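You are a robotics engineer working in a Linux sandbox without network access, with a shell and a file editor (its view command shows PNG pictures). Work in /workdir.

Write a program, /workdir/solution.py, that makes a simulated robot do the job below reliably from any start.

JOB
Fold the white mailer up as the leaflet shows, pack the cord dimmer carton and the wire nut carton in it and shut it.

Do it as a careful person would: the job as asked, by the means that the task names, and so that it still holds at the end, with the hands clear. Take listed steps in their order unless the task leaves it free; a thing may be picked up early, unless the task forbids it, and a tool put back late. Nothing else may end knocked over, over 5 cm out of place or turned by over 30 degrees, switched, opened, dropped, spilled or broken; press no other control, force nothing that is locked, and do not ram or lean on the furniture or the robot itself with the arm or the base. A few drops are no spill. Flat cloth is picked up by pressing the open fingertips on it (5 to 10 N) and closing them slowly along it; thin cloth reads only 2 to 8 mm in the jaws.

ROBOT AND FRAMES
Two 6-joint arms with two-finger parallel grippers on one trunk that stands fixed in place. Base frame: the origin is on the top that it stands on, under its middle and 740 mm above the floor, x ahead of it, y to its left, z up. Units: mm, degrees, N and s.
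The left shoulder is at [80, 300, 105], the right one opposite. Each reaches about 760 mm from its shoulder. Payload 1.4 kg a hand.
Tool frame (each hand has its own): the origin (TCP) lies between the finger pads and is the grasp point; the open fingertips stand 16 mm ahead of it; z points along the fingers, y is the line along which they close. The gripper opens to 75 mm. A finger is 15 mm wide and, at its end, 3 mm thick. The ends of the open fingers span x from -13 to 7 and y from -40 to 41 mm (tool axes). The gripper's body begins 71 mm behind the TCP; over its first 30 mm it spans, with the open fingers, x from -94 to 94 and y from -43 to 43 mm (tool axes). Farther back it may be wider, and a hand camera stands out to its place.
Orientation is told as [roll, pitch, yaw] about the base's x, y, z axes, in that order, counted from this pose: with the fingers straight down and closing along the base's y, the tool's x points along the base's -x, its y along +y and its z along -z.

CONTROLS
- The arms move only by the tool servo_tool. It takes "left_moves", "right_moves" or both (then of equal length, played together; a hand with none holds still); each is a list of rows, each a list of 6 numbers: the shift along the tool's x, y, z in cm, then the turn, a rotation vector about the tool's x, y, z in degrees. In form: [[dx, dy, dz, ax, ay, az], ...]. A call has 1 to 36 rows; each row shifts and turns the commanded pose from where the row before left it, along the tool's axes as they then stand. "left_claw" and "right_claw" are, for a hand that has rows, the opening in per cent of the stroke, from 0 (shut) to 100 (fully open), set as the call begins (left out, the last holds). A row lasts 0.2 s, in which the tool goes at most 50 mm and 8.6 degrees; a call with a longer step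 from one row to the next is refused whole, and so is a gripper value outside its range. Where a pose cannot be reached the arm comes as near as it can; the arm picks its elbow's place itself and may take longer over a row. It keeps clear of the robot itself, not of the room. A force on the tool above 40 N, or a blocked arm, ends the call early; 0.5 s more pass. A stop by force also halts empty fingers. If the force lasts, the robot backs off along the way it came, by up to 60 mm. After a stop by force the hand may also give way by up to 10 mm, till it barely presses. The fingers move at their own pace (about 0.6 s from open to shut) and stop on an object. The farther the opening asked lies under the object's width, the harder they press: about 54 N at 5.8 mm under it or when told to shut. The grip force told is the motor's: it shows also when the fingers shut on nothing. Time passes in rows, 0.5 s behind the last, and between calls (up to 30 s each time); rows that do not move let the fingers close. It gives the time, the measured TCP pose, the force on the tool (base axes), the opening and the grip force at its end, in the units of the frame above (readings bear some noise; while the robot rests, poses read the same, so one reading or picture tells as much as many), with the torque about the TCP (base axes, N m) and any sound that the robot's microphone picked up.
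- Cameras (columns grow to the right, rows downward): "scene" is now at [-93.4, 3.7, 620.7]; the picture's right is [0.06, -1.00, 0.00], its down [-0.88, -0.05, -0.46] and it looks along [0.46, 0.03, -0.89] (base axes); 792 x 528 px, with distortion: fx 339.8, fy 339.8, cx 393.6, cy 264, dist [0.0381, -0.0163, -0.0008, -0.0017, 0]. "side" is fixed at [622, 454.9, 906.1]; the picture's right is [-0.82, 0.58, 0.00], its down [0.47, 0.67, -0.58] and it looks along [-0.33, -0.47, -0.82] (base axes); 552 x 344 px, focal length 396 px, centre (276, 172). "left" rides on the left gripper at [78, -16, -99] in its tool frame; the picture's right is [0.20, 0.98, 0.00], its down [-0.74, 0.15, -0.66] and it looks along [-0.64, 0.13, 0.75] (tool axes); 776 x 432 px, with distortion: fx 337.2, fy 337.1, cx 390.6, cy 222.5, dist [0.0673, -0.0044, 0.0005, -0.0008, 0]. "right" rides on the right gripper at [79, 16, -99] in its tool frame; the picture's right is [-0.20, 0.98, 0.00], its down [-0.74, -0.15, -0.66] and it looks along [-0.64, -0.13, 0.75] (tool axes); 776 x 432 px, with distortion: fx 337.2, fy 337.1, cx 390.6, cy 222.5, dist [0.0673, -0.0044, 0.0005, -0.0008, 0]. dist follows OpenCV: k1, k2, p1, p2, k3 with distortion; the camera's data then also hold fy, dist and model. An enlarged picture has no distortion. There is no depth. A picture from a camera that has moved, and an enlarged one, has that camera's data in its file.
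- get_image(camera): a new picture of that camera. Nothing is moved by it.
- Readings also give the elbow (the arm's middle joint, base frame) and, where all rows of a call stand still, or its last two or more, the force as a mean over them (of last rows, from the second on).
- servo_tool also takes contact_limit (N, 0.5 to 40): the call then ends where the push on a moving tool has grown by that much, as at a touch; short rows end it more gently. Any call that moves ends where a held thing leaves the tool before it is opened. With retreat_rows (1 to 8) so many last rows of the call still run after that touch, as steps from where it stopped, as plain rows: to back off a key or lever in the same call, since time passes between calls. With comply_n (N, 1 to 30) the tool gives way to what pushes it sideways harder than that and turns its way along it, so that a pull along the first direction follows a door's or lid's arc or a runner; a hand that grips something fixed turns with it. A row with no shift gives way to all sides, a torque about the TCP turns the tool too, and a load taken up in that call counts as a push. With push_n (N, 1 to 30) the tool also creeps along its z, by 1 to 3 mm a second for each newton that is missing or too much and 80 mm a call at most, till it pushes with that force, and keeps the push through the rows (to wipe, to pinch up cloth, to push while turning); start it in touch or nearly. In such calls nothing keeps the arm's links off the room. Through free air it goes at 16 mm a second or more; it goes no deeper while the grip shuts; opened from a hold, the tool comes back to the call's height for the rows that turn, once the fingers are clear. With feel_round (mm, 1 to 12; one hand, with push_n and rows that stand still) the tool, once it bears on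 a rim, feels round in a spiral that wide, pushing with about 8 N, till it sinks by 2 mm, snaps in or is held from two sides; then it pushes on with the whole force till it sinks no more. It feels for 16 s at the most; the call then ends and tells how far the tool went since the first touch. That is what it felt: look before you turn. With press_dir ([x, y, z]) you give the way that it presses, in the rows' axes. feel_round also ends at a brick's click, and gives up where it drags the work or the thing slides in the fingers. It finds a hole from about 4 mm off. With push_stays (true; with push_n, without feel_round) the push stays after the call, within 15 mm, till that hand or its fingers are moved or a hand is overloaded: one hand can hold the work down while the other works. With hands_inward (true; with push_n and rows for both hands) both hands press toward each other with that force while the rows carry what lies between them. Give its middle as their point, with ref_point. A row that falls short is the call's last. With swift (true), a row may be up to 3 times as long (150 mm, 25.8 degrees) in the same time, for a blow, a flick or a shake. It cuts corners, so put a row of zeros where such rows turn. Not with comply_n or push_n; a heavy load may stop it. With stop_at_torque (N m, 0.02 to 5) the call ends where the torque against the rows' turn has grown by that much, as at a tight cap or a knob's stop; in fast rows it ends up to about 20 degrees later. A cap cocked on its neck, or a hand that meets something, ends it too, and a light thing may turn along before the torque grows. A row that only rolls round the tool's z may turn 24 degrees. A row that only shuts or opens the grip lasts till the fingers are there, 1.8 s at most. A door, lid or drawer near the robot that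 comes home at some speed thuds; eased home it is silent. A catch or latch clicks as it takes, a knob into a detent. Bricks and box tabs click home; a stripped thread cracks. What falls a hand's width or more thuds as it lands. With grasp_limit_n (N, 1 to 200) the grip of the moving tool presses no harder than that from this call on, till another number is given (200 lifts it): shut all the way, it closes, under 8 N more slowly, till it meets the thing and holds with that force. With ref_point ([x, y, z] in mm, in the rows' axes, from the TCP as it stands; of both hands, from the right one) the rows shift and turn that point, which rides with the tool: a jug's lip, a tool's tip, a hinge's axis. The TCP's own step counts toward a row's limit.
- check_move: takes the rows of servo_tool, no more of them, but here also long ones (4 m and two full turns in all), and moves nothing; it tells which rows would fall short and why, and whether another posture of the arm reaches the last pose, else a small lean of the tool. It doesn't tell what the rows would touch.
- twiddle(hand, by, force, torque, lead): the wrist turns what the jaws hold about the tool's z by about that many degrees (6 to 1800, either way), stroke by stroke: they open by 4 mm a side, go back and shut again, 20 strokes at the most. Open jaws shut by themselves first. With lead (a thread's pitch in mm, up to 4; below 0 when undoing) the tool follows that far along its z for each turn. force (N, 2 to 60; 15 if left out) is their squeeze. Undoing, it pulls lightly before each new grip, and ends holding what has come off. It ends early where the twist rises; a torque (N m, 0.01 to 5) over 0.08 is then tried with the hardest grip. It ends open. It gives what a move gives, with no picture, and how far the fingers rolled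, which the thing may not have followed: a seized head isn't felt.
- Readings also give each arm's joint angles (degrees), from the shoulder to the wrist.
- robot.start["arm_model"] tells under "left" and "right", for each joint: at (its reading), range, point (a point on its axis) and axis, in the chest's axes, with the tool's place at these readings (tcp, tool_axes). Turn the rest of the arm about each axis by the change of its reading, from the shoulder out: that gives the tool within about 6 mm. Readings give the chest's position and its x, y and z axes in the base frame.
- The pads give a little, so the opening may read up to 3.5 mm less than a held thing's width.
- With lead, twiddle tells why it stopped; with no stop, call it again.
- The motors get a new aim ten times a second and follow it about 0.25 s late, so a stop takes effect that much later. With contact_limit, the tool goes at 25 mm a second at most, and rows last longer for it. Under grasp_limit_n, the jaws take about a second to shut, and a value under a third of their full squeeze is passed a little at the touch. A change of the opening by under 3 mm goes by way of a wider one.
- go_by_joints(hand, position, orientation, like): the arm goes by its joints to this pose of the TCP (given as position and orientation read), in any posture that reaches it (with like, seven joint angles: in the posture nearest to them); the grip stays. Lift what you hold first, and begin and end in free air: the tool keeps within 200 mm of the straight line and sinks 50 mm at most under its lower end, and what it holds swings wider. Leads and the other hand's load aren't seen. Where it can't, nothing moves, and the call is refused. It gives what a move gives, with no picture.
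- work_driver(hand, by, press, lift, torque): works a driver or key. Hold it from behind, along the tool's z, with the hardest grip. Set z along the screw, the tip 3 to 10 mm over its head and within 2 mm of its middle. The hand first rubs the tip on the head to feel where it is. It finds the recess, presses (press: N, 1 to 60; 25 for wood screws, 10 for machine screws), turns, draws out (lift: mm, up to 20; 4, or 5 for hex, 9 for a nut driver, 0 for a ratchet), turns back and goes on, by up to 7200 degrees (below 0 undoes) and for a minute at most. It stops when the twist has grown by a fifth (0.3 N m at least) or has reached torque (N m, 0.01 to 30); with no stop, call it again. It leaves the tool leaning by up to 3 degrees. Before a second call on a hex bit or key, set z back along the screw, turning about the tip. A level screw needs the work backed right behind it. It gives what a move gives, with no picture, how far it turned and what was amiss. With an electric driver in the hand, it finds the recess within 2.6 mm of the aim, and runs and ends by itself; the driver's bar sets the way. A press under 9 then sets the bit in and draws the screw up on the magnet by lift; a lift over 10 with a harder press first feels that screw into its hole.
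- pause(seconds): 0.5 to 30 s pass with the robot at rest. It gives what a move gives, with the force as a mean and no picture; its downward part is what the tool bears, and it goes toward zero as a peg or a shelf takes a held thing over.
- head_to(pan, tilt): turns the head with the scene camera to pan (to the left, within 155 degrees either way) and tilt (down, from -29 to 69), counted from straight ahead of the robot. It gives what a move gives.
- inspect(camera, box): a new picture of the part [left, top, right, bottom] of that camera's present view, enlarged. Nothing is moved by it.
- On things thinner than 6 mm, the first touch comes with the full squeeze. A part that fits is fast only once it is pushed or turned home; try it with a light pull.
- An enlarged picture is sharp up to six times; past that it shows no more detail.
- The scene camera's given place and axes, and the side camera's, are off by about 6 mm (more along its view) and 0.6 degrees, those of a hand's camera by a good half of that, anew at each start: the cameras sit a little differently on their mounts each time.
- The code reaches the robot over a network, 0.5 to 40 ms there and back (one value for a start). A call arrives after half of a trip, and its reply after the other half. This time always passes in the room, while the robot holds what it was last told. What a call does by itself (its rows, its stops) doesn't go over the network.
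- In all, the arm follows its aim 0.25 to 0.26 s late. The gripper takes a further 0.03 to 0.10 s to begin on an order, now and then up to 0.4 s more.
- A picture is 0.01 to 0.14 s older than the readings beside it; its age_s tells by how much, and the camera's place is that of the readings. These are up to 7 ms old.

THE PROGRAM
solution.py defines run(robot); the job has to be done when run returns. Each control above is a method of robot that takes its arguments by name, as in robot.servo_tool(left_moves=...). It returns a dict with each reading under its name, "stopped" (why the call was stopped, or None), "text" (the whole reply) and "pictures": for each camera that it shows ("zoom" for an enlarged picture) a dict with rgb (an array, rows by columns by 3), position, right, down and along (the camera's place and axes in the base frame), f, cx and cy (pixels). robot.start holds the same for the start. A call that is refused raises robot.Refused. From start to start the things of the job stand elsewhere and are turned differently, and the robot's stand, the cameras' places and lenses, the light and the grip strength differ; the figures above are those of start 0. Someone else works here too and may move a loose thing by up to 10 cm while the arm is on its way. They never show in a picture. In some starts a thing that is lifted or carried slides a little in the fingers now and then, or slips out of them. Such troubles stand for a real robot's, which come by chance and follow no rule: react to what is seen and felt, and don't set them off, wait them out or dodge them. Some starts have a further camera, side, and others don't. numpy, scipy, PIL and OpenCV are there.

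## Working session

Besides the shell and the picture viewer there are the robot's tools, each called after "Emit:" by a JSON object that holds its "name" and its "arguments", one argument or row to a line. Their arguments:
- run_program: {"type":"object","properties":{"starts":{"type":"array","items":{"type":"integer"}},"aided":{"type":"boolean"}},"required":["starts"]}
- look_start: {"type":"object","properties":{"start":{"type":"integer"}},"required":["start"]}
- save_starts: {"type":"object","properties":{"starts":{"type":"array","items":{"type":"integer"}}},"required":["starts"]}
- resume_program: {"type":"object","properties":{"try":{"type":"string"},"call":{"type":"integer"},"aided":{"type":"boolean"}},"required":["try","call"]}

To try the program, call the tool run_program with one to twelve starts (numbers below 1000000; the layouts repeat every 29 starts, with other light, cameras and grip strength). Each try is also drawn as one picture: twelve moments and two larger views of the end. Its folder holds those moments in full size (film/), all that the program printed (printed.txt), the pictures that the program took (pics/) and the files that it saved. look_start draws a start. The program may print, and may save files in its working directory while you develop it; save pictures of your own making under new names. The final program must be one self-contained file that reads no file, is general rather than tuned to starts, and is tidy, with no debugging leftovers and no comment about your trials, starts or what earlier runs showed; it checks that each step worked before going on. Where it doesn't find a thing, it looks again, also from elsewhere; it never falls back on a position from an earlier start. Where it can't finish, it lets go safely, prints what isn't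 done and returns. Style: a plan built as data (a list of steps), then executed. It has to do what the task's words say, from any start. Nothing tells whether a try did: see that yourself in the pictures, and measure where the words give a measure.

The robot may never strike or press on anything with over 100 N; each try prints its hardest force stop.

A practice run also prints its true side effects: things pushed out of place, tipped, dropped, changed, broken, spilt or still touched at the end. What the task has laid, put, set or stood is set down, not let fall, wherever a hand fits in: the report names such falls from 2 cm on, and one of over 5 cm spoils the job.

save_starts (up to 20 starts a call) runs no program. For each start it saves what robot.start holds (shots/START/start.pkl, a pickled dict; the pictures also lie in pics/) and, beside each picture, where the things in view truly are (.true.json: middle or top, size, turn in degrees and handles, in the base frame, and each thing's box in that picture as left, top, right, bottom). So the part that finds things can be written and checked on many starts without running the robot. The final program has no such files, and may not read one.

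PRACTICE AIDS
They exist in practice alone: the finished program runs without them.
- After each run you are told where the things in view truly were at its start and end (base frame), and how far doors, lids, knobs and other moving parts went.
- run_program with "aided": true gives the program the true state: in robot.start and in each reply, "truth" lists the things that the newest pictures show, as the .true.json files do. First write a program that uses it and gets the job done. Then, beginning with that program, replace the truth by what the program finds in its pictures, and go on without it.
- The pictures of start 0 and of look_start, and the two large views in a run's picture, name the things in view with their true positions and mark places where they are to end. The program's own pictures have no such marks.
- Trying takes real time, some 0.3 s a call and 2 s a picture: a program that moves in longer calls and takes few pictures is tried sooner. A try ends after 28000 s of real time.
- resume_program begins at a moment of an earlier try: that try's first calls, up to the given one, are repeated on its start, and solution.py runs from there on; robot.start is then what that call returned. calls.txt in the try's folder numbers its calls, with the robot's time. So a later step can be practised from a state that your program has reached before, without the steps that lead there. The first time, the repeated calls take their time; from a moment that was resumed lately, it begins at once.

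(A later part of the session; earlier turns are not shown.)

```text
truly, at the start (base frame, mm): white mailer middle [248.0, 226.0, 2.0], turned 107.0 degrees; cord dimmer carton middle [95.0, 529.0, 9.0], turned -2.0 degrees; white mailer inside top [244.0, 225.0, 3.0], turned 107.0 degrees; wire nut carton middle [146.0, -73.0, 9.0], turned -99.0 degrees; white mailer front wall middle [327.0, 250.0, 2.0], turned to 0.0 degrees (shut 90.0, open 0.0); white mailer right front ear middle [294.0, 353.0, 2.0], turned to -0.0 degrees (shut 90.0, open 0.0); white mailer left front ear middle [357.0, 147.0, 2.0], turned to -0.0 degrees (shut 90.0, open 0.0); white mailer right outer wall middle [213.0, 341.0, 2.0], turned to -0.0 degrees (shut 90.0, open 0.0); white mailer right wall top middle [203.0, 374.0, 2.0], turned to -0.0 degrees (shut 90.0, open 0.0); white mailer left outer wall middle [283.0, 111.0, 2.0], turned to -0.0 degrees (shut 90.0, open 0.0); white mailer right inner wall middle [193.0, 407.0, 2.0], turned to -0.0 degrees (shut 90.0, open 0.0); white mailer left wall top middle [293.0, 78.0, 2.0], turned to -0.0 degrees (shut 90.0, open 0.0); white mailer back wall middle [168.0, 202.0, 2.0], turned to -0.0 degrees (shut 90.0, open 0.0); white mailer right back ear middle [138.0, 305.0, 2.0], turned to 0.0 degrees (shut 90.0, open 0.0); white mailer left inner wall middle [303.0, 46.0, 2.0], turned to -0.0 degrees (shut 90.0, open 0.0); white mailer left back ear middle [201.0, 100.0, 2.0], turned to 0.0 degrees (shut 90.0, open 0.0)
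truly, at the end (base frame, mm): white mailer middle [288.0, -4.0, 2.0], turned -90.0 degrees; cord dimmer carton middle [285.0, -6.0, 12.0], turned -90.0 degrees; white mailer inside top [292.0, -4.0, 3.0], turned -90.0 degrees; wire nut carton middle [284.0, -5.0, 30.0], turned -90.0 degrees; white mailer right wall top middle [288.0, -90.0, 64.0], turned to 92.9 degrees (shut 90.0, open 0.0); white mailer left wall top middle [287.0, 81.0, 65.0], turned to 89.0 degrees (shut 90.0, open 0.0); white mailer right outer wall middle [288.0, -93.0, 33.0], turned to 89.6 degrees (shut 90.0, open 0.0); white mailer right front ear middle [256.0, -90.0, 34.0], turned to 89.4 degrees (shut 90.0, open 0.0); white mailer left outer wall middle [287.0, 84.0, 33.0], turned to 89.6 degrees (shut 90.0, open 0.0); white mailer left front ear middle [256.0, 81.0, 34.0], turned to 89.4 degrees (shut 90.0, open 0.0); white mailer right inner wall middle [288.0, -86.0, 34.0], turned to 86.5 degrees (shut 90.0, open 0.0); white mailer right lid wing middle [290.0, -81.0, 39.0], turned to 90.3 degrees (shut 90.0, open 0.0); white mailer left inner wall middle [287.0, 77.0, 34.0], turned to 90.4 degrees (shut 90.0, open 0.0); white mailer right back ear middle [316.0, -89.0, 31.0], turned to 89.5 degrees (shut 90.0, open 0.0); white mailer left lid wing middle [289.0, 73.0, 39.0], turned to 90.3 degrees (shut 90.0, open 0.0); white mailer left back ear middle [316.0, 81.0, 31.0], turned to 89.5 degrees (shut 90.0, open 0.0)
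truly, parts that move: white mailer front wall turns from 90 (shut) to 0 (open) degrees: 0 at the start, -21.7 to 153.3 on the way, 84.6 at the end; white mailer right front ear turns from 90 (shut) to 0 (open) degrees: -0 at the start, -46.5 to 148.3 on the way, 89.4 at the end; white mailer left front ear turns from 90 (shut) to 0 (open) degrees: -0 at the start, -46.5 to 148.9 on the way, 89.4 at the end; white mailer right outer wall turns from 90 (shut) to 0 (open) degrees: -0 at the start, -2.4 to 90.4 on the way, 89.6 at the end; white mailer right wall top turns from 90 (shut) to 0 (open) degrees: -0 at the start, -0.7 to 93 on the way, 92.9 at the end; white mailer left outer wall turns from 90 (shut) to 0 (open) degrees: -0 at the start, -1.5 to 90.9 on the way, 89.6 at the end; white mailer right inner wall turns from 90 (shut) to 0 (open) degrees: -0 at the start, -0.1 to 112.2 on the way, 86.5 at the end; white mailer left wall top turns from 90 (shut) to 0 (open) degrees: -0 at the start, -0.8 to 91.7 on the way, 89 at the end
The mailer is folded, packed and shut.

start 69: the program ran to its end; ended at 705 s after 387 calls; force stops 0; side effects: none; picture: runs/072_start69/film.png
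truly, at the start (base frame, mm): white mailer middle [235.0, 112.0, 2.0], turned 106.0 degrees; cord dimmer carton middle [197.0, 456.0, 9.0], turned 62.0 degrees; white mailer inside top [231.0, 110.0, 3.0], turned 106.0 degrees; wire nut carton middle [151.0, -174.0, 9.0], turned 1.0 degrees; yellow t-shirt middle [0.0, 678.0, 35.0], its own corners (two of the hem, then the upper outer ends) [[27.0, 636.0, 1.0], [-10.0, 676.0, 1.0], [27.0, 791.0, 1.0], [36.0, 708.0, 1.0]], the middle of its top edge [21.0, 710.0, 58.0], 16% lying open; white mailer right inner wall middle [181.0, 293.0, 2.0], turned to -0.0 degrees (shut 90.0, open 0.0); white mailer left inner wall middle [288.0, -70.0, 2.0], turned to -0.0 degrees (shut 90.0, open 0.0); white mailer right wall top middle [191.0, 260.0, 2.0], turned to -0.0 degrees (shut 90.0, open 0.0); white mailer left wall top middle [278.0, -37.0, 2.0], turned to -0.0 degrees (shut 90.0, open 0.0); white mailer right outer wall middle [201.0, 227.0, 2.0], turned to -0.0 degrees (shut 90.0, open 0.0); white mailer right front ear middle [282.0, 238.0, 2.0], turned to -0.0 degrees (shut 90.0, open 0.0); white mailer left outer wall middle [268.0, -4.0, 2.0], turned to -0.0 degrees (shut 90.0, open 0.0); white mailer left front ear middle [343.0, 31.0, 2.0], turned to -0.0 degrees (shut 90.0, open 0.0); white mailer right back ear middle [126.0, 192.0, 2.0], turned to 0.0 degrees (shut 90.0, open 0.0); white mailer left back ear middle [187.0, -15.0, 2.0], turned to 0.0 degrees (shut 90.0, open 0.0); white mailer right lid wing middle [49.0, 161.0, 2.0], turned to 0.0 degrees (shut 90.0, open 0.0)
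truly, at the end (base frame, mm): white mailer middle [286.0, 2.0, 2.0], turned -91.0 degrees; cord dimmer carton middle [282.0, 2.0, 12.0], turned -91.0 degrees; white mailer inside top [290.0, 2.0, 3.0], turned -91.0 degrees; wire nut carton middle [283.0, 3.0, 30.0], turned 90.0 degrees; white mailer left wall top middle [287.0, 87.0, 65.0], turned to 89.3 degrees (shut 90.0, open 0.0); white mailer right wall top middle [286.0, -84.0, 64.0], turned to 93.4 degrees (shut 90.0, open 0.0); white mailer left outer wall middle [288.0, 90.0, 33.0], turned to 89.6 degrees (shut 90.0, open 0.0); white mailer left front ear middle [256.0, 87.0, 34.0], turned to 89.4 degrees (shut 90.0, open 0.0); white mailer right outer wall middle [285.0, -87.0, 33.0], turned to 89.6 degrees (shut 90.0, open 0.0); white mailer right front ear middle [254.0, -83.0, 34.0], turned to 89.4 degrees (shut 90.0, open 0.0); white mailer left inner wall middle [287.0, 83.0, 34.0], turned to 90.1 degrees (shut 90.0, open 0.0); white mailer left lid wing middle [289.0, 78.0, 39.0], turned to 90.4 degrees (shut 90.0, open 0.0); white mailer left back ear middle [316.0, 86.0, 31.0], turned to 89.5 degrees (shut 90.0, open 0.0); white mailer right inner wall middle [286.0, -80.0, 33.0], turned to 86.0 degrees (shut 90.0, open 0.0); white mailer right lid wing middle [287.0, -75.0, 39.0], turned to 90.3 degrees (shut 90.0, open 0.0); white mailer right back ear middle [314.0, -84.0, 31.0], turned to 89.5 degrees (shut 90.0, open 0.0)
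truly, parts that move: white mailer right inner wall turns from 90 (shut) to 0 (open) degrees: -0 at the start, -0 to 110.9 on the way, 86 at the end; white mailer left inner wall turns from 90 (shut) to 0 (open) degrees: -0 at the start, -0 to 111.6 on the way, 90.1 at the end; white mailer right wall top turns from 90 (shut) to 0 (open) degrees: -0 at the start, -0.8 to 93.4 on the way, 93.4 at the end; white mailer left wall top turns from 90 (shut) to 0 (open) degrees: -0 at the start, -0.7 to 91.2 on the way, 89.3 at the end; white mailer right outer wall turns from 90 (shut) to 0 (open) degrees: -0 at the start, -3.8 to 90.4 on the way, 89.6 at the end; white mailer right front ear turns from 90 (shut) to 0 (open) degrees: -0 at the start, -38.1 to 148.4 on the way, 89.4 at the end; white mailer left outer wall turns from 90 (shut) to 0 (open) degrees: -0 at the start, -0.3 to 90.9 on the way, 89.6 at the end; white mailer left front ear turns from 90 (shut) to 0 (open) degrees: -0 at the start, -38.1 to 148.5 on the way, 89.4 at the end
The mailer is folded, packed and shut.

start 71: the program ran to its end; ended at 728 s after 395 calls; force stops 0; side effects: none; picture: runs/072_start71/film.png
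truly, at the start (base frame, mm): white mailer middle [189.0, 37.0, 2.0], turned 97.0 degrees; cord dimmer carton middle [259.0, 339.0, 9.0], turned -106.0 degrees; white mailer inside top [186.0, 36.0, 3.0], turned 97.0 degrees; wire nut carton middle [172.0, -449.0, 9.0], turned -173.0 degrees; white mailer right front ear middle [258.0, 153.0, 2.0], turned to -0.0 degrees (shut 90.0, open 0.0); white mailer right inner wall middle [168.0, 224.0, 2.0], turned to -0.0 degrees (shut 90.0, open 0.0); white mailer right wall top middle [172.0, 191.0, 2.0], turned to -0.0 degrees (shut 90.0, open 0.0); white mailer right outer wall middle [176.0, 156.0, 2.0], turned to -0.0 degrees (shut 90.0, open 0.0); white mailer front wall middle [272.0, 46.0, 2.0], turned to 0.0 degrees (shut 90.0, open 0.0); white mailer right back ear middle [96.0, 134.0, 2.0], turned to 0.0 degrees (shut 90.0, open 0.0); white mailer left front ear middle [283.0, -61.0, 2.0], turned to -0.0 degrees (shut 90.0, open 0.0); white mailer left inner wall middle [211.0, -151.0, 2.0], turned to -0.0 degrees (shut 90.0, open 0.0); white mailer back wall middle [107.0, 27.0, 2.0], turned to -0.0 degrees (shut 90.0, open 0.0); white mailer left wall top middle [207.0, -117.0, 2.0], turned to -0.0 degrees (shut 90.0, open 0.0); white mailer right lid wing middle [15.0, 118.0, 2.0], turned to 0.0 degrees (shut 90.0, open 0.0); white mailer left outer wall middle [203.0, -82.0, 2.0], turned to -0.0 degrees (shut 90.0, open 0.0)
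truly, at the end (base frame, mm): white mailer middle [288.0, 0.0, 2.0], turned -88.0 degrees; cord dimmer carton middle [285.0, -2.0, 12.0], turned 92.0 degrees; white mailer inside top [292.0, 0.0, 3.0], turned -88.0 degrees; wire nut carton middle [285.0, -2.0, 30.0], turned -87.0 degrees; white mailer left wall top middle [284.0, 85.0, 65.0], turned to 88.1 degrees (shut 90.0, open 0.0); white mailer right wall top middle [291.0, -85.0, 64.0], turned to 94.7 degrees (shut 90.0, open 0.0); white mailer left outer wall middle [284.0, 88.0, 33.0], turned to 89.6 degrees (shut 90.0, open 0.0); white mailer right outer wall middle [291.0, -89.0, 33.0], turned to 89.6 degrees (shut 90.0, open 0.0); white mailer right front ear middle [259.0, -87.0, 33.0], turned to 89.4 degrees (shut 90.0, open 0.0); white mailer left front ear middle [253.0, 84.0, 33.0], turned to 89.4 degrees (shut 90.0, open 0.0); white mailer left inner wall middle [284.0, 81.0, 34.0], turned to 91.2 degrees (shut 90.0, open 0.0); white mailer left back ear middle [313.0, 86.0, 31.0], turned to 89.5 degrees (shut 90.0, open 0.0); white mailer left lid wing middle [286.0, 77.0, 39.0], turned to 90.1 degrees (shut 90.0, open 0.0); white mailer right inner wall middle [291.0, -82.0, 33.0], turned to 84.6 degrees (shut 90.0, open 0.0); white mailer right lid wing middle [292.0, -77.0, 39.0], turned to 90.3 degrees (shut 90.0, open 0.0); white mailer right back ear middle [319.0, -84.0, 31.0], turned to 89.5 degrees (shut 90.0, open 0.0)
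truly, parts that move: white mailer right front ear turns from 90 (shut) to 0 (open) degrees: -0 at the start, -33.6 to 148.5 on the way, 89.4 at the end; white mailer right inner wall turns from 90 (shut) to 0 (open) degrees: -0 at the start, -0 to 110.1 on the way, 84.6 at the end; white mailer right wall top turns from 90 (shut) to 0 (open) degrees: -0 at the start, -0.8 to 94.7 on the way, 94.7 at the end; white mailer right outer wall turns from 90 (shut) to 0 (open) degrees: -0 at the start, -4.3 to 90.4 on the way, 89.6 at the end; white mailer front wall turns from 90 (shut) to 0 (open) degrees: 0 at the start, -23.4 to 150 on the way, 84.9 at the end; white mailer right back ear turns from 90 (shut) to 0 (open) degrees: 0 at the start, 0 to 147.2 on the way, 89.5 at the end; white mailer left front ear turns from 90 (shut) to 0 (open) degrees: -0 at the start, -33.6 to 148.4 on the way, 89.4 at the end; white mailer left inner wall turns from 90 (shut) to 0 (open) degrees: -0 at the start, -0 to 112.4 on the way, 91.2 at the end
The mailer is folded, packed and shut.

start 72: the program ran to its end; ended at 603 s after 325 calls; force stops 0; side effects: none; picture: runs/072_start72/film.png
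truly, at the start (base frame, mm): white mailer middle [244.0, 172.0, 2.0], turned 106.0 degrees; cord dimmer carton middle [138.0, 615.0, 9.0], turned -59.0 degrees; white mailer inside top [240.0, 171.0, 3.0], turned 106.0 degrees; wire nut carton middle [94.0, -107.0, 9.0], turned -158.0 degrees; white mailer right front ear middle [292.0, 298.0, 2.0], turned to -0.0 degrees (shut 90.0, open 0.0); white mailer front wall middle [324.0, 195.0, 2.0], turned to 0.0 degrees (shut 90.0, open 0.0); white mailer right outer wall middle [211.0, 287.0, 2.0], turned to -0.0 degrees (shut 90.0, open 0.0); white mailer right wall top middle [201.0, 320.0, 2.0], turned to -0.0 degrees (shut 90.0, open 0.0); white mailer left front ear middle [353.0, 91.0, 2.0], turned to -0.0 degrees (shut 90.0, open 0.0); white mailer right inner wall middle [191.0, 353.0, 2.0], turned to -0.0 degrees (shut 90.0, open 0.0); white mailer right back ear middle [136.0, 252.0, 2.0], turned to 0.0 degrees (shut 90.0, open 0.0); white mailer left outer wall middle [278.0, 57.0, 2.0], turned to -0.0 degrees (shut 90.0, open 0.0); white mailer back wall middle [164.0, 148.0, 2.0], turned to -0.0 degrees (shut 90.0, open 0.0); white mailer left wall top middle [288.0, 23.0, 2.0], turned to -0.0 degrees (shut 90.0, open 0.0); white mailer left inner wall middle [297.0, -9.0, 2.0], turned to -0.0 degrees (shut 90.0, open 0.0); white mailer left back ear middle [196.0, 46.0, 2.0], turned to 0.0 degrees (shut 90.0, open 0.0)
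truly, at the end (base frame, mm): white mailer middle [282.0, -3.0, 2.0], turned -93.0 degrees; cord dimmer carton middle [138.0, 615.0, 9.0], turned -59.0 degrees; white mailer inside top [286.0, -3.0, 3.0], turned -93.0 degrees; wire nut carton middle [197.0, -309.0, 9.0], turned 90.0 degrees; white mailer right inner wall middle [273.0, -192.0, 3.0], turned to 0.6 degrees (shut 90.0, open 0.0); white mailer left inner wall middle [289.0, 126.0, 57.0], turned to 61.8 degrees (shut 90.0, open 0.0); white mailer left wall top middle [290.0, 144.0, 30.0], turned to 43.9 degrees (shut 90.0, open 0.0); white mailer right wall top middle [274.0, -158.0, 2.0], turned to 0.3 degrees (shut 90.0, open 0.0); white mailer right lid wing middle [348.0, -107.0, 113.0], turned to -0.4 degrees (shut 90.0, open 0.0); white mailer left lid wing middle [358.0, 93.0, 113.0], turned to -0.1 degrees (shut 90.0, open 0.0); white mailer left outer wall middle [288.0, 114.0, 14.0], turned to 23.9 degrees (shut 90.0, open 0.0); white mailer right outer wall middle [276.0, -123.0, 2.0], turned to 0.6 degrees (shut 90.0, open 0.0); white mailer right front ear middle [250.0, -87.0, 31.0], turned to 87.8 degrees (shut 90.0, open 0.0); white mailer left front ear middle [258.0, 84.0, 31.0], turned to 87.3 degrees (shut 90.0, open 0.0); white mailer right back ear middle [312.0, -90.0, 35.0], turned to 88.7 degrees (shut 90.0, open 0.0); white mailer left back ear middle [321.0, 81.0, 35.0], turned to 86.5 degrees (shut 90.0, open 0.0)
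truly, parts that move: white mailer right front ear turns from 90 (shut) to 0 (open) degrees: -0 at the start, -42.8 to 148.7 on the way, 87.8 at the end; white mailer front wall turns from 90 (shut) to 0 (open) degrees: 0 at the start, -23.6 to 152.2 on the way, 91 at the end; white mailer right outer wall turns from 90 (shut) to 0 (open) degrees: -0 at the start, -4.1 to 3.8 on the way, 0.6 at the end; white mailer right wall top turns from 90 (shut) to 0 (open) degrees: -0 at the start, -0.7 to 0.9 on the way, 0.3 at the end; white mailer left front ear turns from 90 (shut) to 0 (open) degrees: -0 at the start, -42.8 to 148.5 on the way, 87.3 at the end; white mailer right inner wall turns from 90 (shut) to 0 (open) degrees: -0 at the start, -0 to 1.5 on the way, 0.6 at the end; white mailer right back ear turns from 90 (shut) to 0 (open) degrees: 0 at the start, 0 to 149.7 on the way, 88.7 at the end; white mailer left outer wall turns from 90 (shut) to 0 (open) degrees: -0 at the start, -0.4 to 91.3 on the way, 23.9 at the end
roll the left side wall in: the tab did not click into its slot; trying again
roll the left side wall in: the tab did not click into its slot; trying again
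Stopped: the tab did not click into its slot.
Not done: roll the left side wall in; roll the right side wall in; pack the cord dimmer carton; pack the wire nut carton; crease the wings of the lid; fold the left wing square; fold the right wing square; fold the flap; shut the lid.

start 73: the program ran to its end; ended at 696 s after 382 calls; force stops 0; side effects: none; picture: runs/072_start73/film.png
truly, at the start (base frame, mm): white mailer middle [185.0, 115.0, 2.0], turned 97.0 degrees; cord dimmer carton middle [249.0, 452.0, 9.0], turned -180.0 degrees; white mailer inside top [181.0, 114.0, 3.0], turned 97.0 degrees; wire nut carton middle [162.0, -177.0, 9.0], turned 97.0 degrees; yellow t-shirt middle [0.0, 678.0, 35.0], its own corners (two of the hem, then the upper outer ends) [[27.0, 636.0, 1.0], [-10.0, 676.0, 1.0], [27.0, 791.0, 1.0], [36.0, 708.0, 1.0]], the middle of its top edge [21.0, 710.0, 58.0], 16% lying open; white mailer left inner wall middle [207.0, -73.0, 2.0], turned to -0.0 degrees (shut 90.0, open 0.0); white mailer right inner wall middle [163.0, 302.0, 2.0], turned to -0.0 degrees (shut 90.0, open 0.0); white mailer left wall top middle [203.0, -39.0, 2.0], turned to -0.0 degrees (shut 90.0, open 0.0); white link lead middle [52.0, 925.0, 3.0]; white mailer left front ear middle [279.0, 18.0, 2.0], turned to -0.0 degrees (shut 90.0, open 0.0); white mailer right wall top middle [167.0, 269.0, 2.0], turned to -0.0 degrees (shut 90.0, open 0.0); white mailer left outer wall middle [199.0, -4.0, 2.0], turned to -0.0 degrees (shut 90.0, open 0.0); blue link lead middle [-48.0, 900.0, 2.0]; white mailer right outer wall middle [171.0, 234.0, 2.0], turned to -0.0 degrees (shut 90.0, open 0.0); white mailer right front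 ear middle [254.0, 231.0, 2.0], turned to -0.0 degrees (shut 90.0, open 0.0); white mailer left back ear middle [117.0, -1.0, 2.0], turned to 0.0 degrees (shut 90.0, open 0.0)
truly, at the end (base frame, mm): white mailer middle [297.0, -1.0, 2.0], turned -92.0 degrees; cord dimmer carton middle [295.0, -5.0, 12.0], turned 88.0 degrees; white mailer inside top [301.0, -1.0, 3.0], turned -92.0 degrees; wire nut carton middle [294.0, -1.0, 30.0], turned 87.0 degrees; white mailer right wall top middle [295.0, -86.0, 64.0], turned to 92.1 degrees (shut 90.0, open 0.0); white mailer left wall top middle [299.0, 84.0, 65.0], turned to 88.6 degrees (shut 90.0, open 0.0); white mailer right outer wall middle [294.0, -90.0, 33.0], turned to 89.6 degrees (shut 90.0, open 0.0); white mailer left outer wall middle [300.0, 87.0, 33.0], turned to 89.6 degrees (shut 90.0, open 0.0); white mailer right front ear middle [263.0, -85.0, 34.0], turned to 89.4 degrees (shut 90.0, open 0.0); white mailer left front ear middle [267.0, 85.0, 34.0], turned to 89.4 degrees (shut 90.0, open 0.0); white mailer right inner wall middle [295.0, -83.0, 34.0], turned to 87.2 degrees (shut 90.0, open 0.0); white mailer right back ear middle [323.0, -87.0, 31.0], turned to 89.5 degrees (shut 90.0, open 0.0); white mailer right lid wing middle [296.0, -77.0, 39.0], turned to 91.9 degrees (shut 90.0, open 0.0); white mailer left inner wall middle [299.0, 80.0, 34.0], turned to 90.8 degrees (shut 90.0, open 0.0); white mailer left lid wing middle [301.0, 76.0, 39.0], turned to 90.0 degrees (shut 90.0, open 0.0); white mailer left back ear middle [328.0, 83.0, 31.0], turned to 89.5 degrees (shut 90.0, open 0.0)
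truly, parts that move: white mailer left inner wall turns from 90 (shut) to 0 (open) degrees: -0 at the start, -0.1 to 110.7 on the way, 90.8 at the end; white mailer right inner wall turns from 90 (shut) to 0 (open) degrees: -0 at the start, -0 to 111.2 on the way, 87.2 at the end; white mailer left wall top turns from 90 (shut) to 0 (open) degrees: -0 at the start, -0.7 to 91.1 on the way, 88.6 at the end; white mailer left front ear turns from 90 (shut) to 0 (open) degrees: -0 at the start, -44.5 to 149.1 on the way, 89.4 at the end; white mailer right wall top turns from 90 (shut) to 0 (open) degrees: -0 at the start, -0.7 to 92.1 on the way, 92.1 at the end; white mailer left outer wall turns from 90 (shut) to 0 (open) degrees: -0 at the start, -1.8 to 90.8 on the way, 89.6 at the end; white mailer right outer wall turns from 90 (shut) to 0 (open) degrees: -0 at the start, -4.2 to 90.5 on the way, 89.6 at the end; white mailer right front ear turns from 90 (shut) to 0 (open) degrees: -0 at the start, -44.5 to 148.5 on the way, 89.4 at the end
The mailer is folded, packed and shut.

start 74: the program ran to its end; ended at 337 s after 195 calls; force stops 2, the hardest at 40 N; side effects: pm box flap is still touched; picture: runs/072_start74/film.png
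truly, at the start (base frame, mm): white mailer middle [266.0, 175.0, 2.0], turned 105.0 degrees; cord dimmer carton middle [130.0, 449.0, 9.0], turned -89.0 degrees; white mailer inside top [262.0, 174.0, 3.0], turned 105.0 degrees; wire nut carton middle [192.0, -209.0, 9.0], turned 134.0 degrees; white mailer right front ear middle [316.0, 300.0, 2.0], turned to -0.0 degrees (shut 90.0, open 0.0); white mailer front wall middle [345.0, 197.0, 2.0], turned to 0.0 degrees (shut 90.0, open 0.0); white mailer right outer wall middle [234.0, 291.0, 2.0], turned to -0.0 degrees (shut 90.0, open 0.0); white mailer right wall top middle [225.0, 325.0, 2.0], turned to -0.0 degrees (shut 90.0, open 0.0); white mailer right inner wall middle [216.0, 357.0, 2.0], turned to -0.0 degrees (shut 90.0, open 0.0); white mailer left front ear middle [372.0, 93.0, 2.0], turned to -0.0 degrees (shut 90.0, open 0.0); white mailer right back ear middle [159.0, 258.0, 2.0], turned to 0.0 degrees (shut 90.0, open 0.0); white mailer back wall middle [185.0, 153.0, 2.0], turned to -0.0 degrees (shut 90.0, open 0.0); white mailer left outer wall middle [297.0, 59.0, 2.0], turned to -0.0 degrees (shut 90.0, open 0.0); white mailer left wall top middle [306.0, 26.0, 2.0], turned to -0.0 degrees (shut 90.0, open 0.0); white mailer left inner wall middle [315.0, -7.0, 2.0], turned to -0.0 degrees (shut 90.0, open 0.0); white mailer left back ear middle [215.0, 50.0, 2.0], turned to 0.0 degrees (shut 90.0, open 0.0)
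truly, at the end (base frame, mm): white mailer middle [317.0, -8.0, 12.0], turned 90.0 degrees; cord dimmer carton middle [128.0, 449.0, 9.0], turned 166.0 degrees; white mailer inside top [313.0, -8.0, 13.0], turned 90.0 degrees; wire nut carton middle [204.0, -309.0, 9.0], turned 91.0 degrees; yellow t-shirt middle [0.0, 578.0, 35.0], its own corners (two of the hem, then the upper outer ends) [[27.0, 536.0, 1.0], [-10.0, 576.0, 1.0], [27.0, 691.0, 1.0], [36.0, 608.0, 1.0]], the middle of its top edge [23.0, 610.0, 57.0], 16% lying open; white mailer left inner wall middle [318.0, -197.0, 12.0], turned to 0.0 degrees (shut 90.0, open 0.0); white mailer right inner wall middle [316.0, 180.0, 13.0], turned to -0.0 degrees (shut 90.0, open 0.0); white mailer left wall top middle [318.0, -163.0, 12.0], turned to 0.0 degrees (shut 90.0, open 0.0); white mailer right wall top middle [316.0, 147.0, 13.0], turned to 0.6 degrees (shut 90.0, open 0.0); white mailer left back ear middle [238.0, -116.0, 8.0], turned to 0.2 degrees (shut 90.0, open 0.0); white mailer left outer wall middle [318.0, -128.0, 12.0], turned to 0.0 degrees (shut 90.0, open 0.0); white mailer left lid wing middle [156.0, -109.0, 22.0], turned to 1.2 degrees (shut 90.0, open 0.0); white mailer left front ear middle [373.0, -116.0, 53.0], turned to -1.3 degrees (shut 90.0, open 0.0); white mailer right back ear middle [237.0, 99.0, 7.0], turned to 0.1 degrees (shut 90.0, open 0.0); white mailer right outer wall middle [316.0, 112.0, 13.0], turned to 0.5 degrees (shut 90.0, open 0.0); white mailer right lid wing middle [155.0, 91.0, 22.0], turned to 0.4 degrees (shut 90.0, open 0.0)
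truly, parts that move: white mailer right front ear turns from 90 (shut) to 0 (open) degrees: -0 at the start, -0 to 0.5 on the way, 0.4 at the end; white mailer front wall turns from 90 (shut) to 0 (open) degrees: 0 at the start, -27.7 to 120.9 on the way, 70.5 at the end; white mailer right outer wall turns from 90 (shut) to 0 (open) degrees: -0 at the start, -4.4 to 1 on the way, 0.5 at the end; white mailer right wall top turns from 90 (shut) to 0 (open) degrees: -0 at the start, -0 to 1.3 on the way, 0.6 at the end; white mailer right inner wall turns from 90 (shut) to 0 (open) degrees: -0 at the start, -0.1 to 0.1 on the way, -0 at the end; white mailer left front ear turns from 90 (shut) to 0 (open) degrees: -0 at the start, -1.4 to 0.8 on the way, -1.3 at the end; white mailer right back ear turns from 90 (shut) to 0 (open) degrees: 0 at the start, 0 to 0.5 on the way, 0.1 at the end; white mailer back wall turns from 90 (shut) to 0 (open) degrees: -0 at the start, -0 to 138.5 on the way, 22.7 at the end
draw the blank between the hands: stopped in row 6 (left hand): the force on the tool passed its limit at 40 N (the readings are from after the stop); the commanded pose is now the measured one; trying again
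raise the front wall and the back wall: the mailer is not seen; trying again
Stopped: the mailer is not seen.
Not done: raise the front wall and the back wall; turn the box round; stand the front wall upright; fold the left back ear in; fold the left front ear in; fold the right back ear in; fold the right front ear in; roll the left side wall in; roll the right side wall in; pack the cord dimmer carton; pack the wire nut carton; crease the wings of the lid; fold the left wing square; fold the right wing square; fold the flap; shut the lid.

start 76: the program ran to its end; ended at 645 s after 356 calls; force stops 1, the hardest at 42 N; side effects: none; picture: runs/072_start76/film.png
truly, at the start (base frame, mm): white mailer middle [217.0, 197.0, 2.0], turned 103.0 degrees; cord dimmer carton middle [206.0, 557.0, 9.0], turned 18.0 degrees; white mailer inside top [213.0, 196.0, 3.0], turned 103.0 degrees; wire nut carton middle [123.0, -123.0, 9.0], turned 1.0 degrees; white mailer right front ear middle [272.0, 320.0, 2.0], turned to -0.0 degrees (shut 90.0, open 0.0); white mailer front wall middle [297.0, 216.0, 2.0], turned to 0.0 degrees (shut 90.0, open 0.0); white mailer left front ear middle [320.0, 111.0, 2.0], turned to -0.0 degrees (shut 90.0, open 0.0); white mailer right outer wall middle [190.0, 314.0, 2.0], turned to -0.0 degrees (shut 90.0, open 0.0); white mailer right wall top middle [182.0, 348.0, 2.0], turned to -0.0 degrees (shut 90.0, open 0.0); white mailer right inner wall middle [174.0, 381.0, 2.0], turned to -0.0 degrees (shut 90.0, open 0.0); white mailer left outer wall middle [244.0, 80.0, 2.0], turned to -0.0 degrees (shut 90.0, open 0.0); white mailer right back ear middle [113.0, 284.0, 2.0], turned to 0.0 degrees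 (shut 90.0, open 0.0); white mailer back wall middle [136.0, 178.0, 2.0], turned to -0.0 degrees (shut 90.0, open 0.0); white mailer left wall top middle [252.0, 46.0, 2.0], turned to -0.0 degrees (shut 90.0, open 0.0); white mailer left inner wall middle [259.0, 13.0, 2.0], turned to -0.0 degrees (shut 90.0, open 0.0); white mailer left back ear middle [161.0, 74.0, 2.0], turned to 0.0 degrees (shut 90.0, open 0.0)
truly, at the end (base frame, mm): white mailer middle [277.0, 3.0, 2.0], turned -96.0 degrees; cord dimmer carton middle [206.0, 557.0, 9.0], turned 18.0 degrees; white mailer inside top [281.0, 3.0, 3.0], turned -96.0 degrees; wire nut carton middle [191.0, -288.0, 9.0], turned -120.0 degrees; white mailer right wall top middle [263.0, -142.0, 33.0], turned to 50.9 degrees (shut 90.0, open 0.0); white mailer right inner wall middle [265.0, -120.0, 57.0], turned to 60.1 degrees (shut 90.0, open 0.0); white mailer right lid wing middle [330.0, -103.0, 114.0], turned to 0.7 degrees (shut 90.0, open 0.0); white mailer left lid wing middle [351.0, 96.0, 114.0], turned to -0.0 degrees (shut 90.0, open 0.0); white mailer right outer wall middle [266.0, -113.0, 15.0], turned to 26.1 degrees (shut 90.0, open 0.0); white mailer left wall top middle [286.0, 88.0, 65.0], turned to 89.3 degrees (shut 90.0, open 0.0); white mailer left outer wall middle [286.0, 91.0, 33.0], turned to 89.6 degrees (shut 90.0, open 0.0); white mailer right back ear middle [301.0, -86.0, 34.0], turned to 87.1 degrees (shut 90.0, open 0.0); white mailer left front ear middle [258.0, 91.0, 31.0], turned to 89.5 degrees (shut 90.0, open 0.0); white mailer left inner wall middle [285.0, 84.0, 34.0], turned to 90.0 degrees (shut 90.0, open 0.0); white mailer right front ear middle [241.0, -79.0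, 31.0], turned to 87.7 degrees (shut 90.0, open 0.0); white mailer left back ear middle [318.0, 85.0, 34.0], turned to 89.4 degrees (shut 90.0, open 0.0)
truly, parts that move: white mailer right front ear turns from 90 (shut) to 0 (open) degrees: -0 at the start, -47.3 to 149.1 on the way, 87.7 at the end; white mailer front wall turns from 90 (shut) to 0 (open) degrees: 0 at the start, -26 to 153.4 on the way, 91.2 at the end; white mailer left front ear turns from 90 (shut) to 0 (open) degrees: -0 at the start, -47.3 to 149 on the way, 89.5 at the end; white mailer right outer wall turns from 90 (shut) to 0 (open) degrees: -0 at the start, -4.6 to 90.4 on the way, 26.1 at the end; white mailer right wall top turns from 90 (shut) to 0 (open) degrees: -0 at the start, -0.9 to 92.4 on the way, 50.9 at the end; white mailer right inner wall turns from 90 (shut) to 0 (open) degrees: -0 at the start, -0.1 to 111.2 on the way, 60.1 at the end; white mailer left outer wall turns from 90 (shut) to 0 (open) degrees: -0 at the start, -1.3 to 90.7 on the way, 89.6 at the end; white mailer right back ear turns from 90 (shut) to 0 (open) degrees: 0 at the start, 0 to 146.9 on the way, 87.1 at the end
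roll the right side wall in: the tab did not click into its slot; trying again
roll the right side wall in: the tab did not click into its slot; trying again
Stopped: the tab did not click into its slot.
Not done: roll the right side wall in; pack the cord dimmer carton; pack the wire nut carton; crease the wings of the lid; fold the left wing square; fold the right wing square; fold the flap; shut the lid.
```

```bash
cd /workdir; awk '/STEP 15/,0' runs/072_start72/log.txt | grep -E "worker|holder|SAY|LOOK|TEXT|on_top|grip|pinch" | cut -c1-7,20-215 | head -48
```

```text
 464.9 {other: holder(lean), hand l [  13 -242    7] lag[ 1 -2  1] F1 w0.0 r [-88  65 101] lag[ 1 -1  1] F1 w49.9 M(286 -3 2 -182 t0) 
 466.5 ther, 'lid')               r [-88  66 100] lag[1 0 0] F1 w2.2 M(285 -3 2 -182 t0) 
 469.3  worker(197, 5, 48, -3, -1 l [  11 -202    4] lag[-1 -5 -1] F3 w0.0 M(286 -8 8 -183 t4) 
 475.8  *[worker(*k) for k in RAI l [ 12 -73 111] lag[ 0 -5 -1] F1 w0.0 M(286 -6 2 -182 t0) lefrea=90 leou=90 leto=11 lein=10 lebaea=90
 476.9  worker(*RAISE[-1], 50), w l [ 12 -95 102] lag[ 0 -4  0] F1 w49.6 M(286 -6 2 -182 t0) lefrea=96 leto=13 lebaea=94
 478.6  *[worker(*k, 50) for k in l [  2 -69  64] lag[2 1 3] F4 w49.9 M(286 -6 2 -182 t0) leto=66 lein=22 lebaea=97
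 481.1  *[worker(*k, 50) for k in l [-11 -64  25] lag[-2  2  3] F2 w49.9 M(285 -5 2 -183 t0) leto=83 lein=55
 482.0  worker(59, 20, 0, 41, 9,  l [-12 -74  22] lag[-3  1  2] F2 w32.0 M(285 -5 2 -183 t0) lein=70
 483.2  worker(80, 21, 0, 39, 9,  l [-10 -85  23] lag[-1  0  2] F3 w8.3 M(285 -4 2 -183 t0) leto=68 lein=112
 484.1 d, 0, 8, 2)                l [-10 -85  23] lag[-1  0  2] F3 w9.0 M(285 -4 2 -183 t0) 
 485.5  worker(80, 10, 0, 39, 9,  l [-13 -85  17] lag[-4  0  7] F12 w9.3 M(285 -4 2 -183 t0) leto=72 lein=109
 486.7  worker(80, 14, 0, 39, 9,  l [-11 -85  16] lag[-2  0  2] F1 w30.4 M(285 -4 2 -183 t0) leto=68 lein=101
 491.2  on_top(100), width=0)     l [  1 -87 101] lag[ 1 -3  1] F0 w0.0 M(284 -4 2 -182 t0) leou=50 lebaea=88
 492.5  on_top(69), on_top(66), j l [  2 -82  65] lag[-19  -2  15] F22 w0.0 M(284 -4 2 -182 t0) lefrea=94 lein=75
 494.8 , holder(90), holder(83),  r [-58  65 106] lag[ 6 -1  0] F3 w2.2 M(284 -4 2 -182 t0) lefrea=110 leou=57 ba=88 li=-6
 496.1 er, 44)                    r [-64  66 105] lag[0 0 0] F1 w44.2 M(284 -4 2 -182 t0) fr=84 leto=43
 497.3 , backed(holder(85), 73))  r [-62 135 128] lag[ 1  0 -3] F1 w44.2 M(284 -4 2 -182 t0) lebaea=90
 498.4  on_top(66), on_top(100))  l [  1 -87  99] lag[ 1 -3 -1] F1 w0.0 M(285 -3 2 -182 t0) lefrea=88 leou=51 ba=80 lein=62 lebaea=86
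  SAY r side wall in: the tab did not click into its slot; trying again
  LOOK 82.7 -0.3 178.8) err(0.8 1.0 0.1) leou=56/51 leto=46/43 lein=44/62
 513.6 {other: holder(lean), hand l [  12 -243    6] lag[ 0 -3  0] F1 w0.0 r [-69  66 104] lag[2 0 0] F1 w50.2 M(285 -3 2 -182 t0) 
 515.2 ther, 'lid')               r [-70  66 105] lag[1 0 0] F1 w2.2 M(285 -3 2 -182 t0) 
 517.6  worker(197, 5, 48, -3, -1 l [  13 -200    4] lag[ 1 -3 -1] F1 w0.0 M(285 -4 9 -182 t4) 
 524.1  *[worker(*k) for k in RAI l [ 13 -71 112] lag[ 1 -3  0] F1 w0.0 M(285 -4 2 -182 t0) 
 525.2  worker(*RAISE[-1], 50), w l [ 12 -93 102] lag[ 0 -2  0] F1 w49.6 M(285 -4 2 -182 t0) 
 527.0  *[worker(*k, 50) for k in l [  3 -70  70] lag[3 0 8] F31 w49.3 M(285 -3 2 -183 t0) leou=53 leto=63 lein=54 lebaea=98
 529.4  *[worker(*k, 50) for k in l [-48 -54  60] lag[-39  12  38] F22 w49.3 M(297 -2 2 -186 t0) lefrea=105 leou=61 ba=93 leto=54 lein=63 riwi=-4
 530.3  worker(59, 20, 0, 41, 9,  l [-48 -54  60] lag[-39  21  40] F22 w32.0 M(297 -2 2 -186 t0) lefrea=112 leou=64 leto=46 lein=71
 531.6  worker(80, 21, 0, 39, 9,  l [-43 -55  55] lag[-34  30  34] F16 w0.0 M(297 -2 2 -186 t0) fr=91 lefrea=132 leou=71 leto=41 lein=76
 532.5 d, 0, 8, 2)                l [-42 -54  54] lag[-33  31  33] F16 w0.0 M(297 -2 2 -186 t0) lefrea=136
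 533.8  worker(80, 10, 0, 39, 9,  l [-44 -48  49] lag[-35  37  39] F28 w0.0 M(296 -2 2 -185 t0) leto=30 lein=87
 535.0  worker(80, 14, 0, 39, 9,  l [-45 -35  54] lag[-36  50  40] F18 w29.1 M(296 -2 2 -185 t0) lefrea=134
 539.5  on_top(100), width=0)     l [  0 -86 100] lag[ 0 -3  0] F2 w0.0 M(250 -1 2 -180 t0) leou=39 lein=60
 540.8  on_top(69), on_top(66), j l [ 16 -83  57] lag[-6 -3  7] F9 w0.0 M(250 -1 2 -180 t0) li=7
 543.1 , holder(90), holder(83),  r [-62  64 106] lag[ 2 -2  0] F1 w2.2 M(278 -3 2 -181 t0) ba=80 leto=42 lebaea=85 li=3
 544.5 er, 44)                    r [-63  65 105] lag[ 1 -1 -1] F0 w44.2 M(278 -3 2 -181 t0) 
 545.6 , backed(holder(85), 73))  r [-63 134 129] lag[ 0 -1 -2] F0 w44.2 M(278 -3 2 -181 t0) 
 546.7  on_top(66), on_top(100))  l [  0 -86 100] lag[ 0 -2  0] F1 w0.0 M(281 -1 2 -183 t0) 
  SAY r side wall in: the tab did not click into its slot; trying again
  LOOK 79.3 1.7 177.7) err(0.2 0.8 0.0) lefrea=88/84 leou=50/39 leto=31/41
 562.0 {other: holder(lean), hand l [  13 -244    8] lag[ 1 -4  2] F1 w0.0 r [-70  63 104] lag[ 1 -3 -1] F1 w50.2 M(281 -1 2 -183 t0) 
 563.5 ther, 'lid')               r [-71  63 104] lag[ 0 -3 -1] F1 w2.2 M(281 -1 2 -183 t0) 
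 566.0  worker(197, 5, 48, -3, -1 l [  14 -201    4] lag[ 2 -4 -1] F1 w0.0 M(282 -4 9 -184 t5) 
 572.4  *[worker(*k) for k in RAI l [ 14 -71 114] lag[ 2 -3  2] F1 w0.0 M(281 -4 2 -184 t0) 
 573.5  worker(*RAISE[-1], 50), w l [ 14 -94 102] lag[ 2 -3  0] F1 w49.9 M(281 -4 2 -184 t0) 
 575.3  *[worker(*k, 50) for k in l [  3 -73  68] lag[ 3 -3  7] F28 w49.9 M(282 -4 2 -184 t0) leto=59 lebaea=89
 577.8  *[worker(*k, 50) for k in l [-15 -74  28] lag[-6 -8  6] F3 w50.2 M(291 -5 2 -185 t0) lefrea=90 leou=12 ba=93 leto=73 lein=92 lebaea=90
 578.7  worker(59, 20, 0, 41, 9,  l [-11 -75  23] lag[-2  0  3] F1 w32.0 M(291 -5 2 -185 t0) leou=18 lein=101
```

```bash
cd /workdir; awk '/STEP 16/,0' runs/072_start76/log.txt | grep -E "worker|holder|SAY|LOOK|TEXT|on_top|grip|pinch" | cut -c1-7,20-215 | head -42
```

```text
 505.0 {other: holder(lean), hand l [-63 -67 107] lag[ 1 -1  1] F1 w49.8 r [ 12 241   6] lag[0 1 0] F1 w0.0 M(288 0 2 -182 t0) 
 506.5 ther, 'lid')               l [-63 -66 107] lag[1 0 1] F1 w2.3 M(288 0 2 -182 t0) 
 509.0  worker(197, 5, 48, -3, -1 r [ 12 200   4] lag[ 0  3 -1] F6 w0.0 M(289 5 8 -182 t4) 
 515.4  *[worker(*k) for k in RAI r [ 12  72 111] lag[ 0  4 -1] F2 w0.0 M(289 3 4 -182 t3) riou=90 rito=13 riin=10 ribaea=90
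 516.5  worker(*RAISE[-1], 50), w r [ 12  93 102] lag[0 2 0] F2 w50.5 M(289 3 4 -182 t3) rifrea=91 rito=18
 518.4  *[worker(*k, 50) for k in r [ 1 68 63] lag[ 1 -2  1] F1 w50.5 M(289 3 4 -182 t3) rito=86
 520.8  *[worker(*k, 50) for k in r [-12  62  25] lag[-3 -4  3] F1 w50.5 M(289 2 2 -182 t0) rito=92 riin=45 ba=90
 521.7  worker(59, 20, 0, 41, 9,  r [-12  72  23] lag[-3 -3  3] F3 w31.7 M(289 2 2 -182 t0) riin=62
 523.0  worker(80, 21, 0, 39, 9,  r [-12  83  24] lag[-3 -2  3] F2 w8.6 M(289 2 2 -182 t0) rito=69 riin=111
 523.9 d, 0, 8, 2)                r [-12  83  24] lag[-3 -2  3] F2 w8.6 M(289 2 2 -182 t0) 
 525.2  worker(80, 10, 0, 39, 9,  r [-12  84  19] lag[-3 -1  9] F26 w8.6 M(289 2 2 -182 t0) 
 526.4  worker(80, 14, 0, 39, 9,  r [-10  86  16] lag[-1  1  2] F1 w29.7 M(289 2 2 -182 t0) riin=107
 530.8  on_top(100), width=0)     r [ -1  84 101] lag[-1  1  1] F1 w0.0 M(288 1 2 -182 t0) rifrea=87 riou=51 rito=49 riin=62 ribaea=87
 532.1  on_top(69), on_top(66), j r [ 2 82 65] lag[-19   2  15] F23 w0.0 M(288 1 2 -182 t0) rifrea=96 rito=45 riin=74
 534.4 , holder(90), holder(83),  l [-59 -67 106] lag[ 6 -1  0] F6 w2.3 M(289 1 2 -182 t0) rifrea=103 riou=55 li=-8
 535.9 er, 44)                    l [-62 -66 105] lag[ 2  0 -1] F0 w44.2 M(289 1 2 -182 t0) 
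 537.0 , backed(holder(85), 73))  l [ -62 -135  131] lag[ 1 -1  1] F2 w44.2 M(289 1 2 -182 t0) rito=43 riin=76 ribaea=89
 538.1  on_top(66), on_top(100))  r [-1 85 99] lag[-1  1 -1] F1 w0.0 M(289 1 2 -182 t0) rifrea=88 riou=51 rito=46 riin=62 ribaea=87
  SAY rt side wall in: the tab did not click into its slot; trying again
  LOOK 83.0 -2.2 178.4) err(1.4 0.4 -0.2) riou=56/51 rito=55/46 riin=47/62 lebaea=87/89
 553.9 {other: holder(lean), hand l [-52 -66 107] lag[2 0 1] F2 w50.2 r [ 13 241   6] lag[1 1 0] F1 w0.0 M(289 1 2 -182 t0) 
 555.8 ther, 'lid')               l [-52 -66 106] lag[ 2  0 -1] F1 w2.3 M(288 1 2 -182 t0) 
 558.2  worker(197, 5, 48, -3, -1 r [ 12 197   4] lag[ 0  0 -1] F0 w0.0 M(291 4 10 -181 t4) 
 564.6  *[worker(*k) for k in RAI r [ 13  69 112] lag[1 1 0] F0 w0.0 M(289 3 2 -181 t0) 
 565.7  worker(*RAISE[-1], 50), w r [ 13  92 102] lag[1 1 1] F1 w50.2 M(289 3 2 -182 t0) 
 567.4  *[worker(*k, 50) for k in r [ 1 71 70] lag[1 1 9] F31 w49.8 M(291 3 2 -181 t0) rifrea=92 rito=72 riin=46
   TEXTrow 4 (right hand): the force on the tool passed its limit at 42 N (the readings are from after the stop); the commanded pose is now the measured one
 571.1  *[worker(*k, 50) for k in l [-51 -69 102] lag[-15  10  21] F14 w2.3 r [-11  80  23] lag[-2 14  1] F3 w50.2 M(297 5 2 -182 t0) fr=89 riou=13 rito=92 riin=80 ribaea=94
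 572.0  worker(59, 20, 0, 41, 9,  r [-1 69 16] lag[ 8 -6 -4] F2 w32.0 M(297 5 2 -182 t0) rifrea=88 fr=84 riou=25 rito=85 riin=97 ribaea=91
 573.2  worker(80, 21, 0, 39, 9,  r [ 0 82 15] lag[ 9 -3 -6] F2 w2.0 M(296 3 2 -181 t0) rifrea=91 riou=19 rito=79 riin=100
 574.6 d, 0, 8, 2)                r [ 0 81 15] lag[ 9 -4 -6] F2 w2.6 M(296 3 2 -181 t0) 
 575.9  worker(80, 10, 0, 39, 9,  r [ 1 82 10] lag[10 -3  0] F23 w2.6 M(296 3 2 -181 t0) riou=23
 576.6  worker(80, 14, 0, 39, 9,  r [-1 72 11] lag[  8 -13  -3] F2 w29.7 M(295 3 2 -181 t0) rifrea=89 riou=15 riin=104 ribaea=89
 581.0  on_top(100), width=0)     r [ 6 81 94] lag[ 6 -2 -6] F1 w0.0 M(286 2 2 -183 t1) 
 582.3  on_top(69), on_top(66), j r [16 79 51] lag[-5 -1  1] F7 w0.0 M(284 3 2 -184 t0) riou=26 lewi=3
 584.6 , holder(90), holder(83),  l [-59 -66 105] lag[ 5  0 -1] F2 w2.3 M(282 2 2 -184 t0) fr=89
 586.1 er, 44)                    l [-59 -66 102] lag[ 6  0 -3] F2 w44.2 M(277 3 2 -186 t0) fr=91
 587.2 , backed(holder(85), 73))  l [ -58 -136  128] lag[ 5 -1 -3] F2 w44.2 M(277 3 2 -186 t0) ba=84
 588.3  on_top(66), on_top(100))  r [ 7 82 92] lag[ 7 -2 -8] F1 w0.0 M(277 3 2 -186 t0) 
  SAY rt side wall in: the tab did not click into its slot; trying again
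  LOOK 70.9 -0.8 174.5) err(1.4 1.0 -0.1) riou=42/27 riin=46/58 leto=92/89 lein=87/90 lebaea=87/89
 605.1 {other: holder(lean), hand l [-63 -66 106] lag[2 0 0] F1 w50.2 r [ 12 242   8] lag[0 2 2] F1 w0.0 M(277 3 2 -186 t0) 
```

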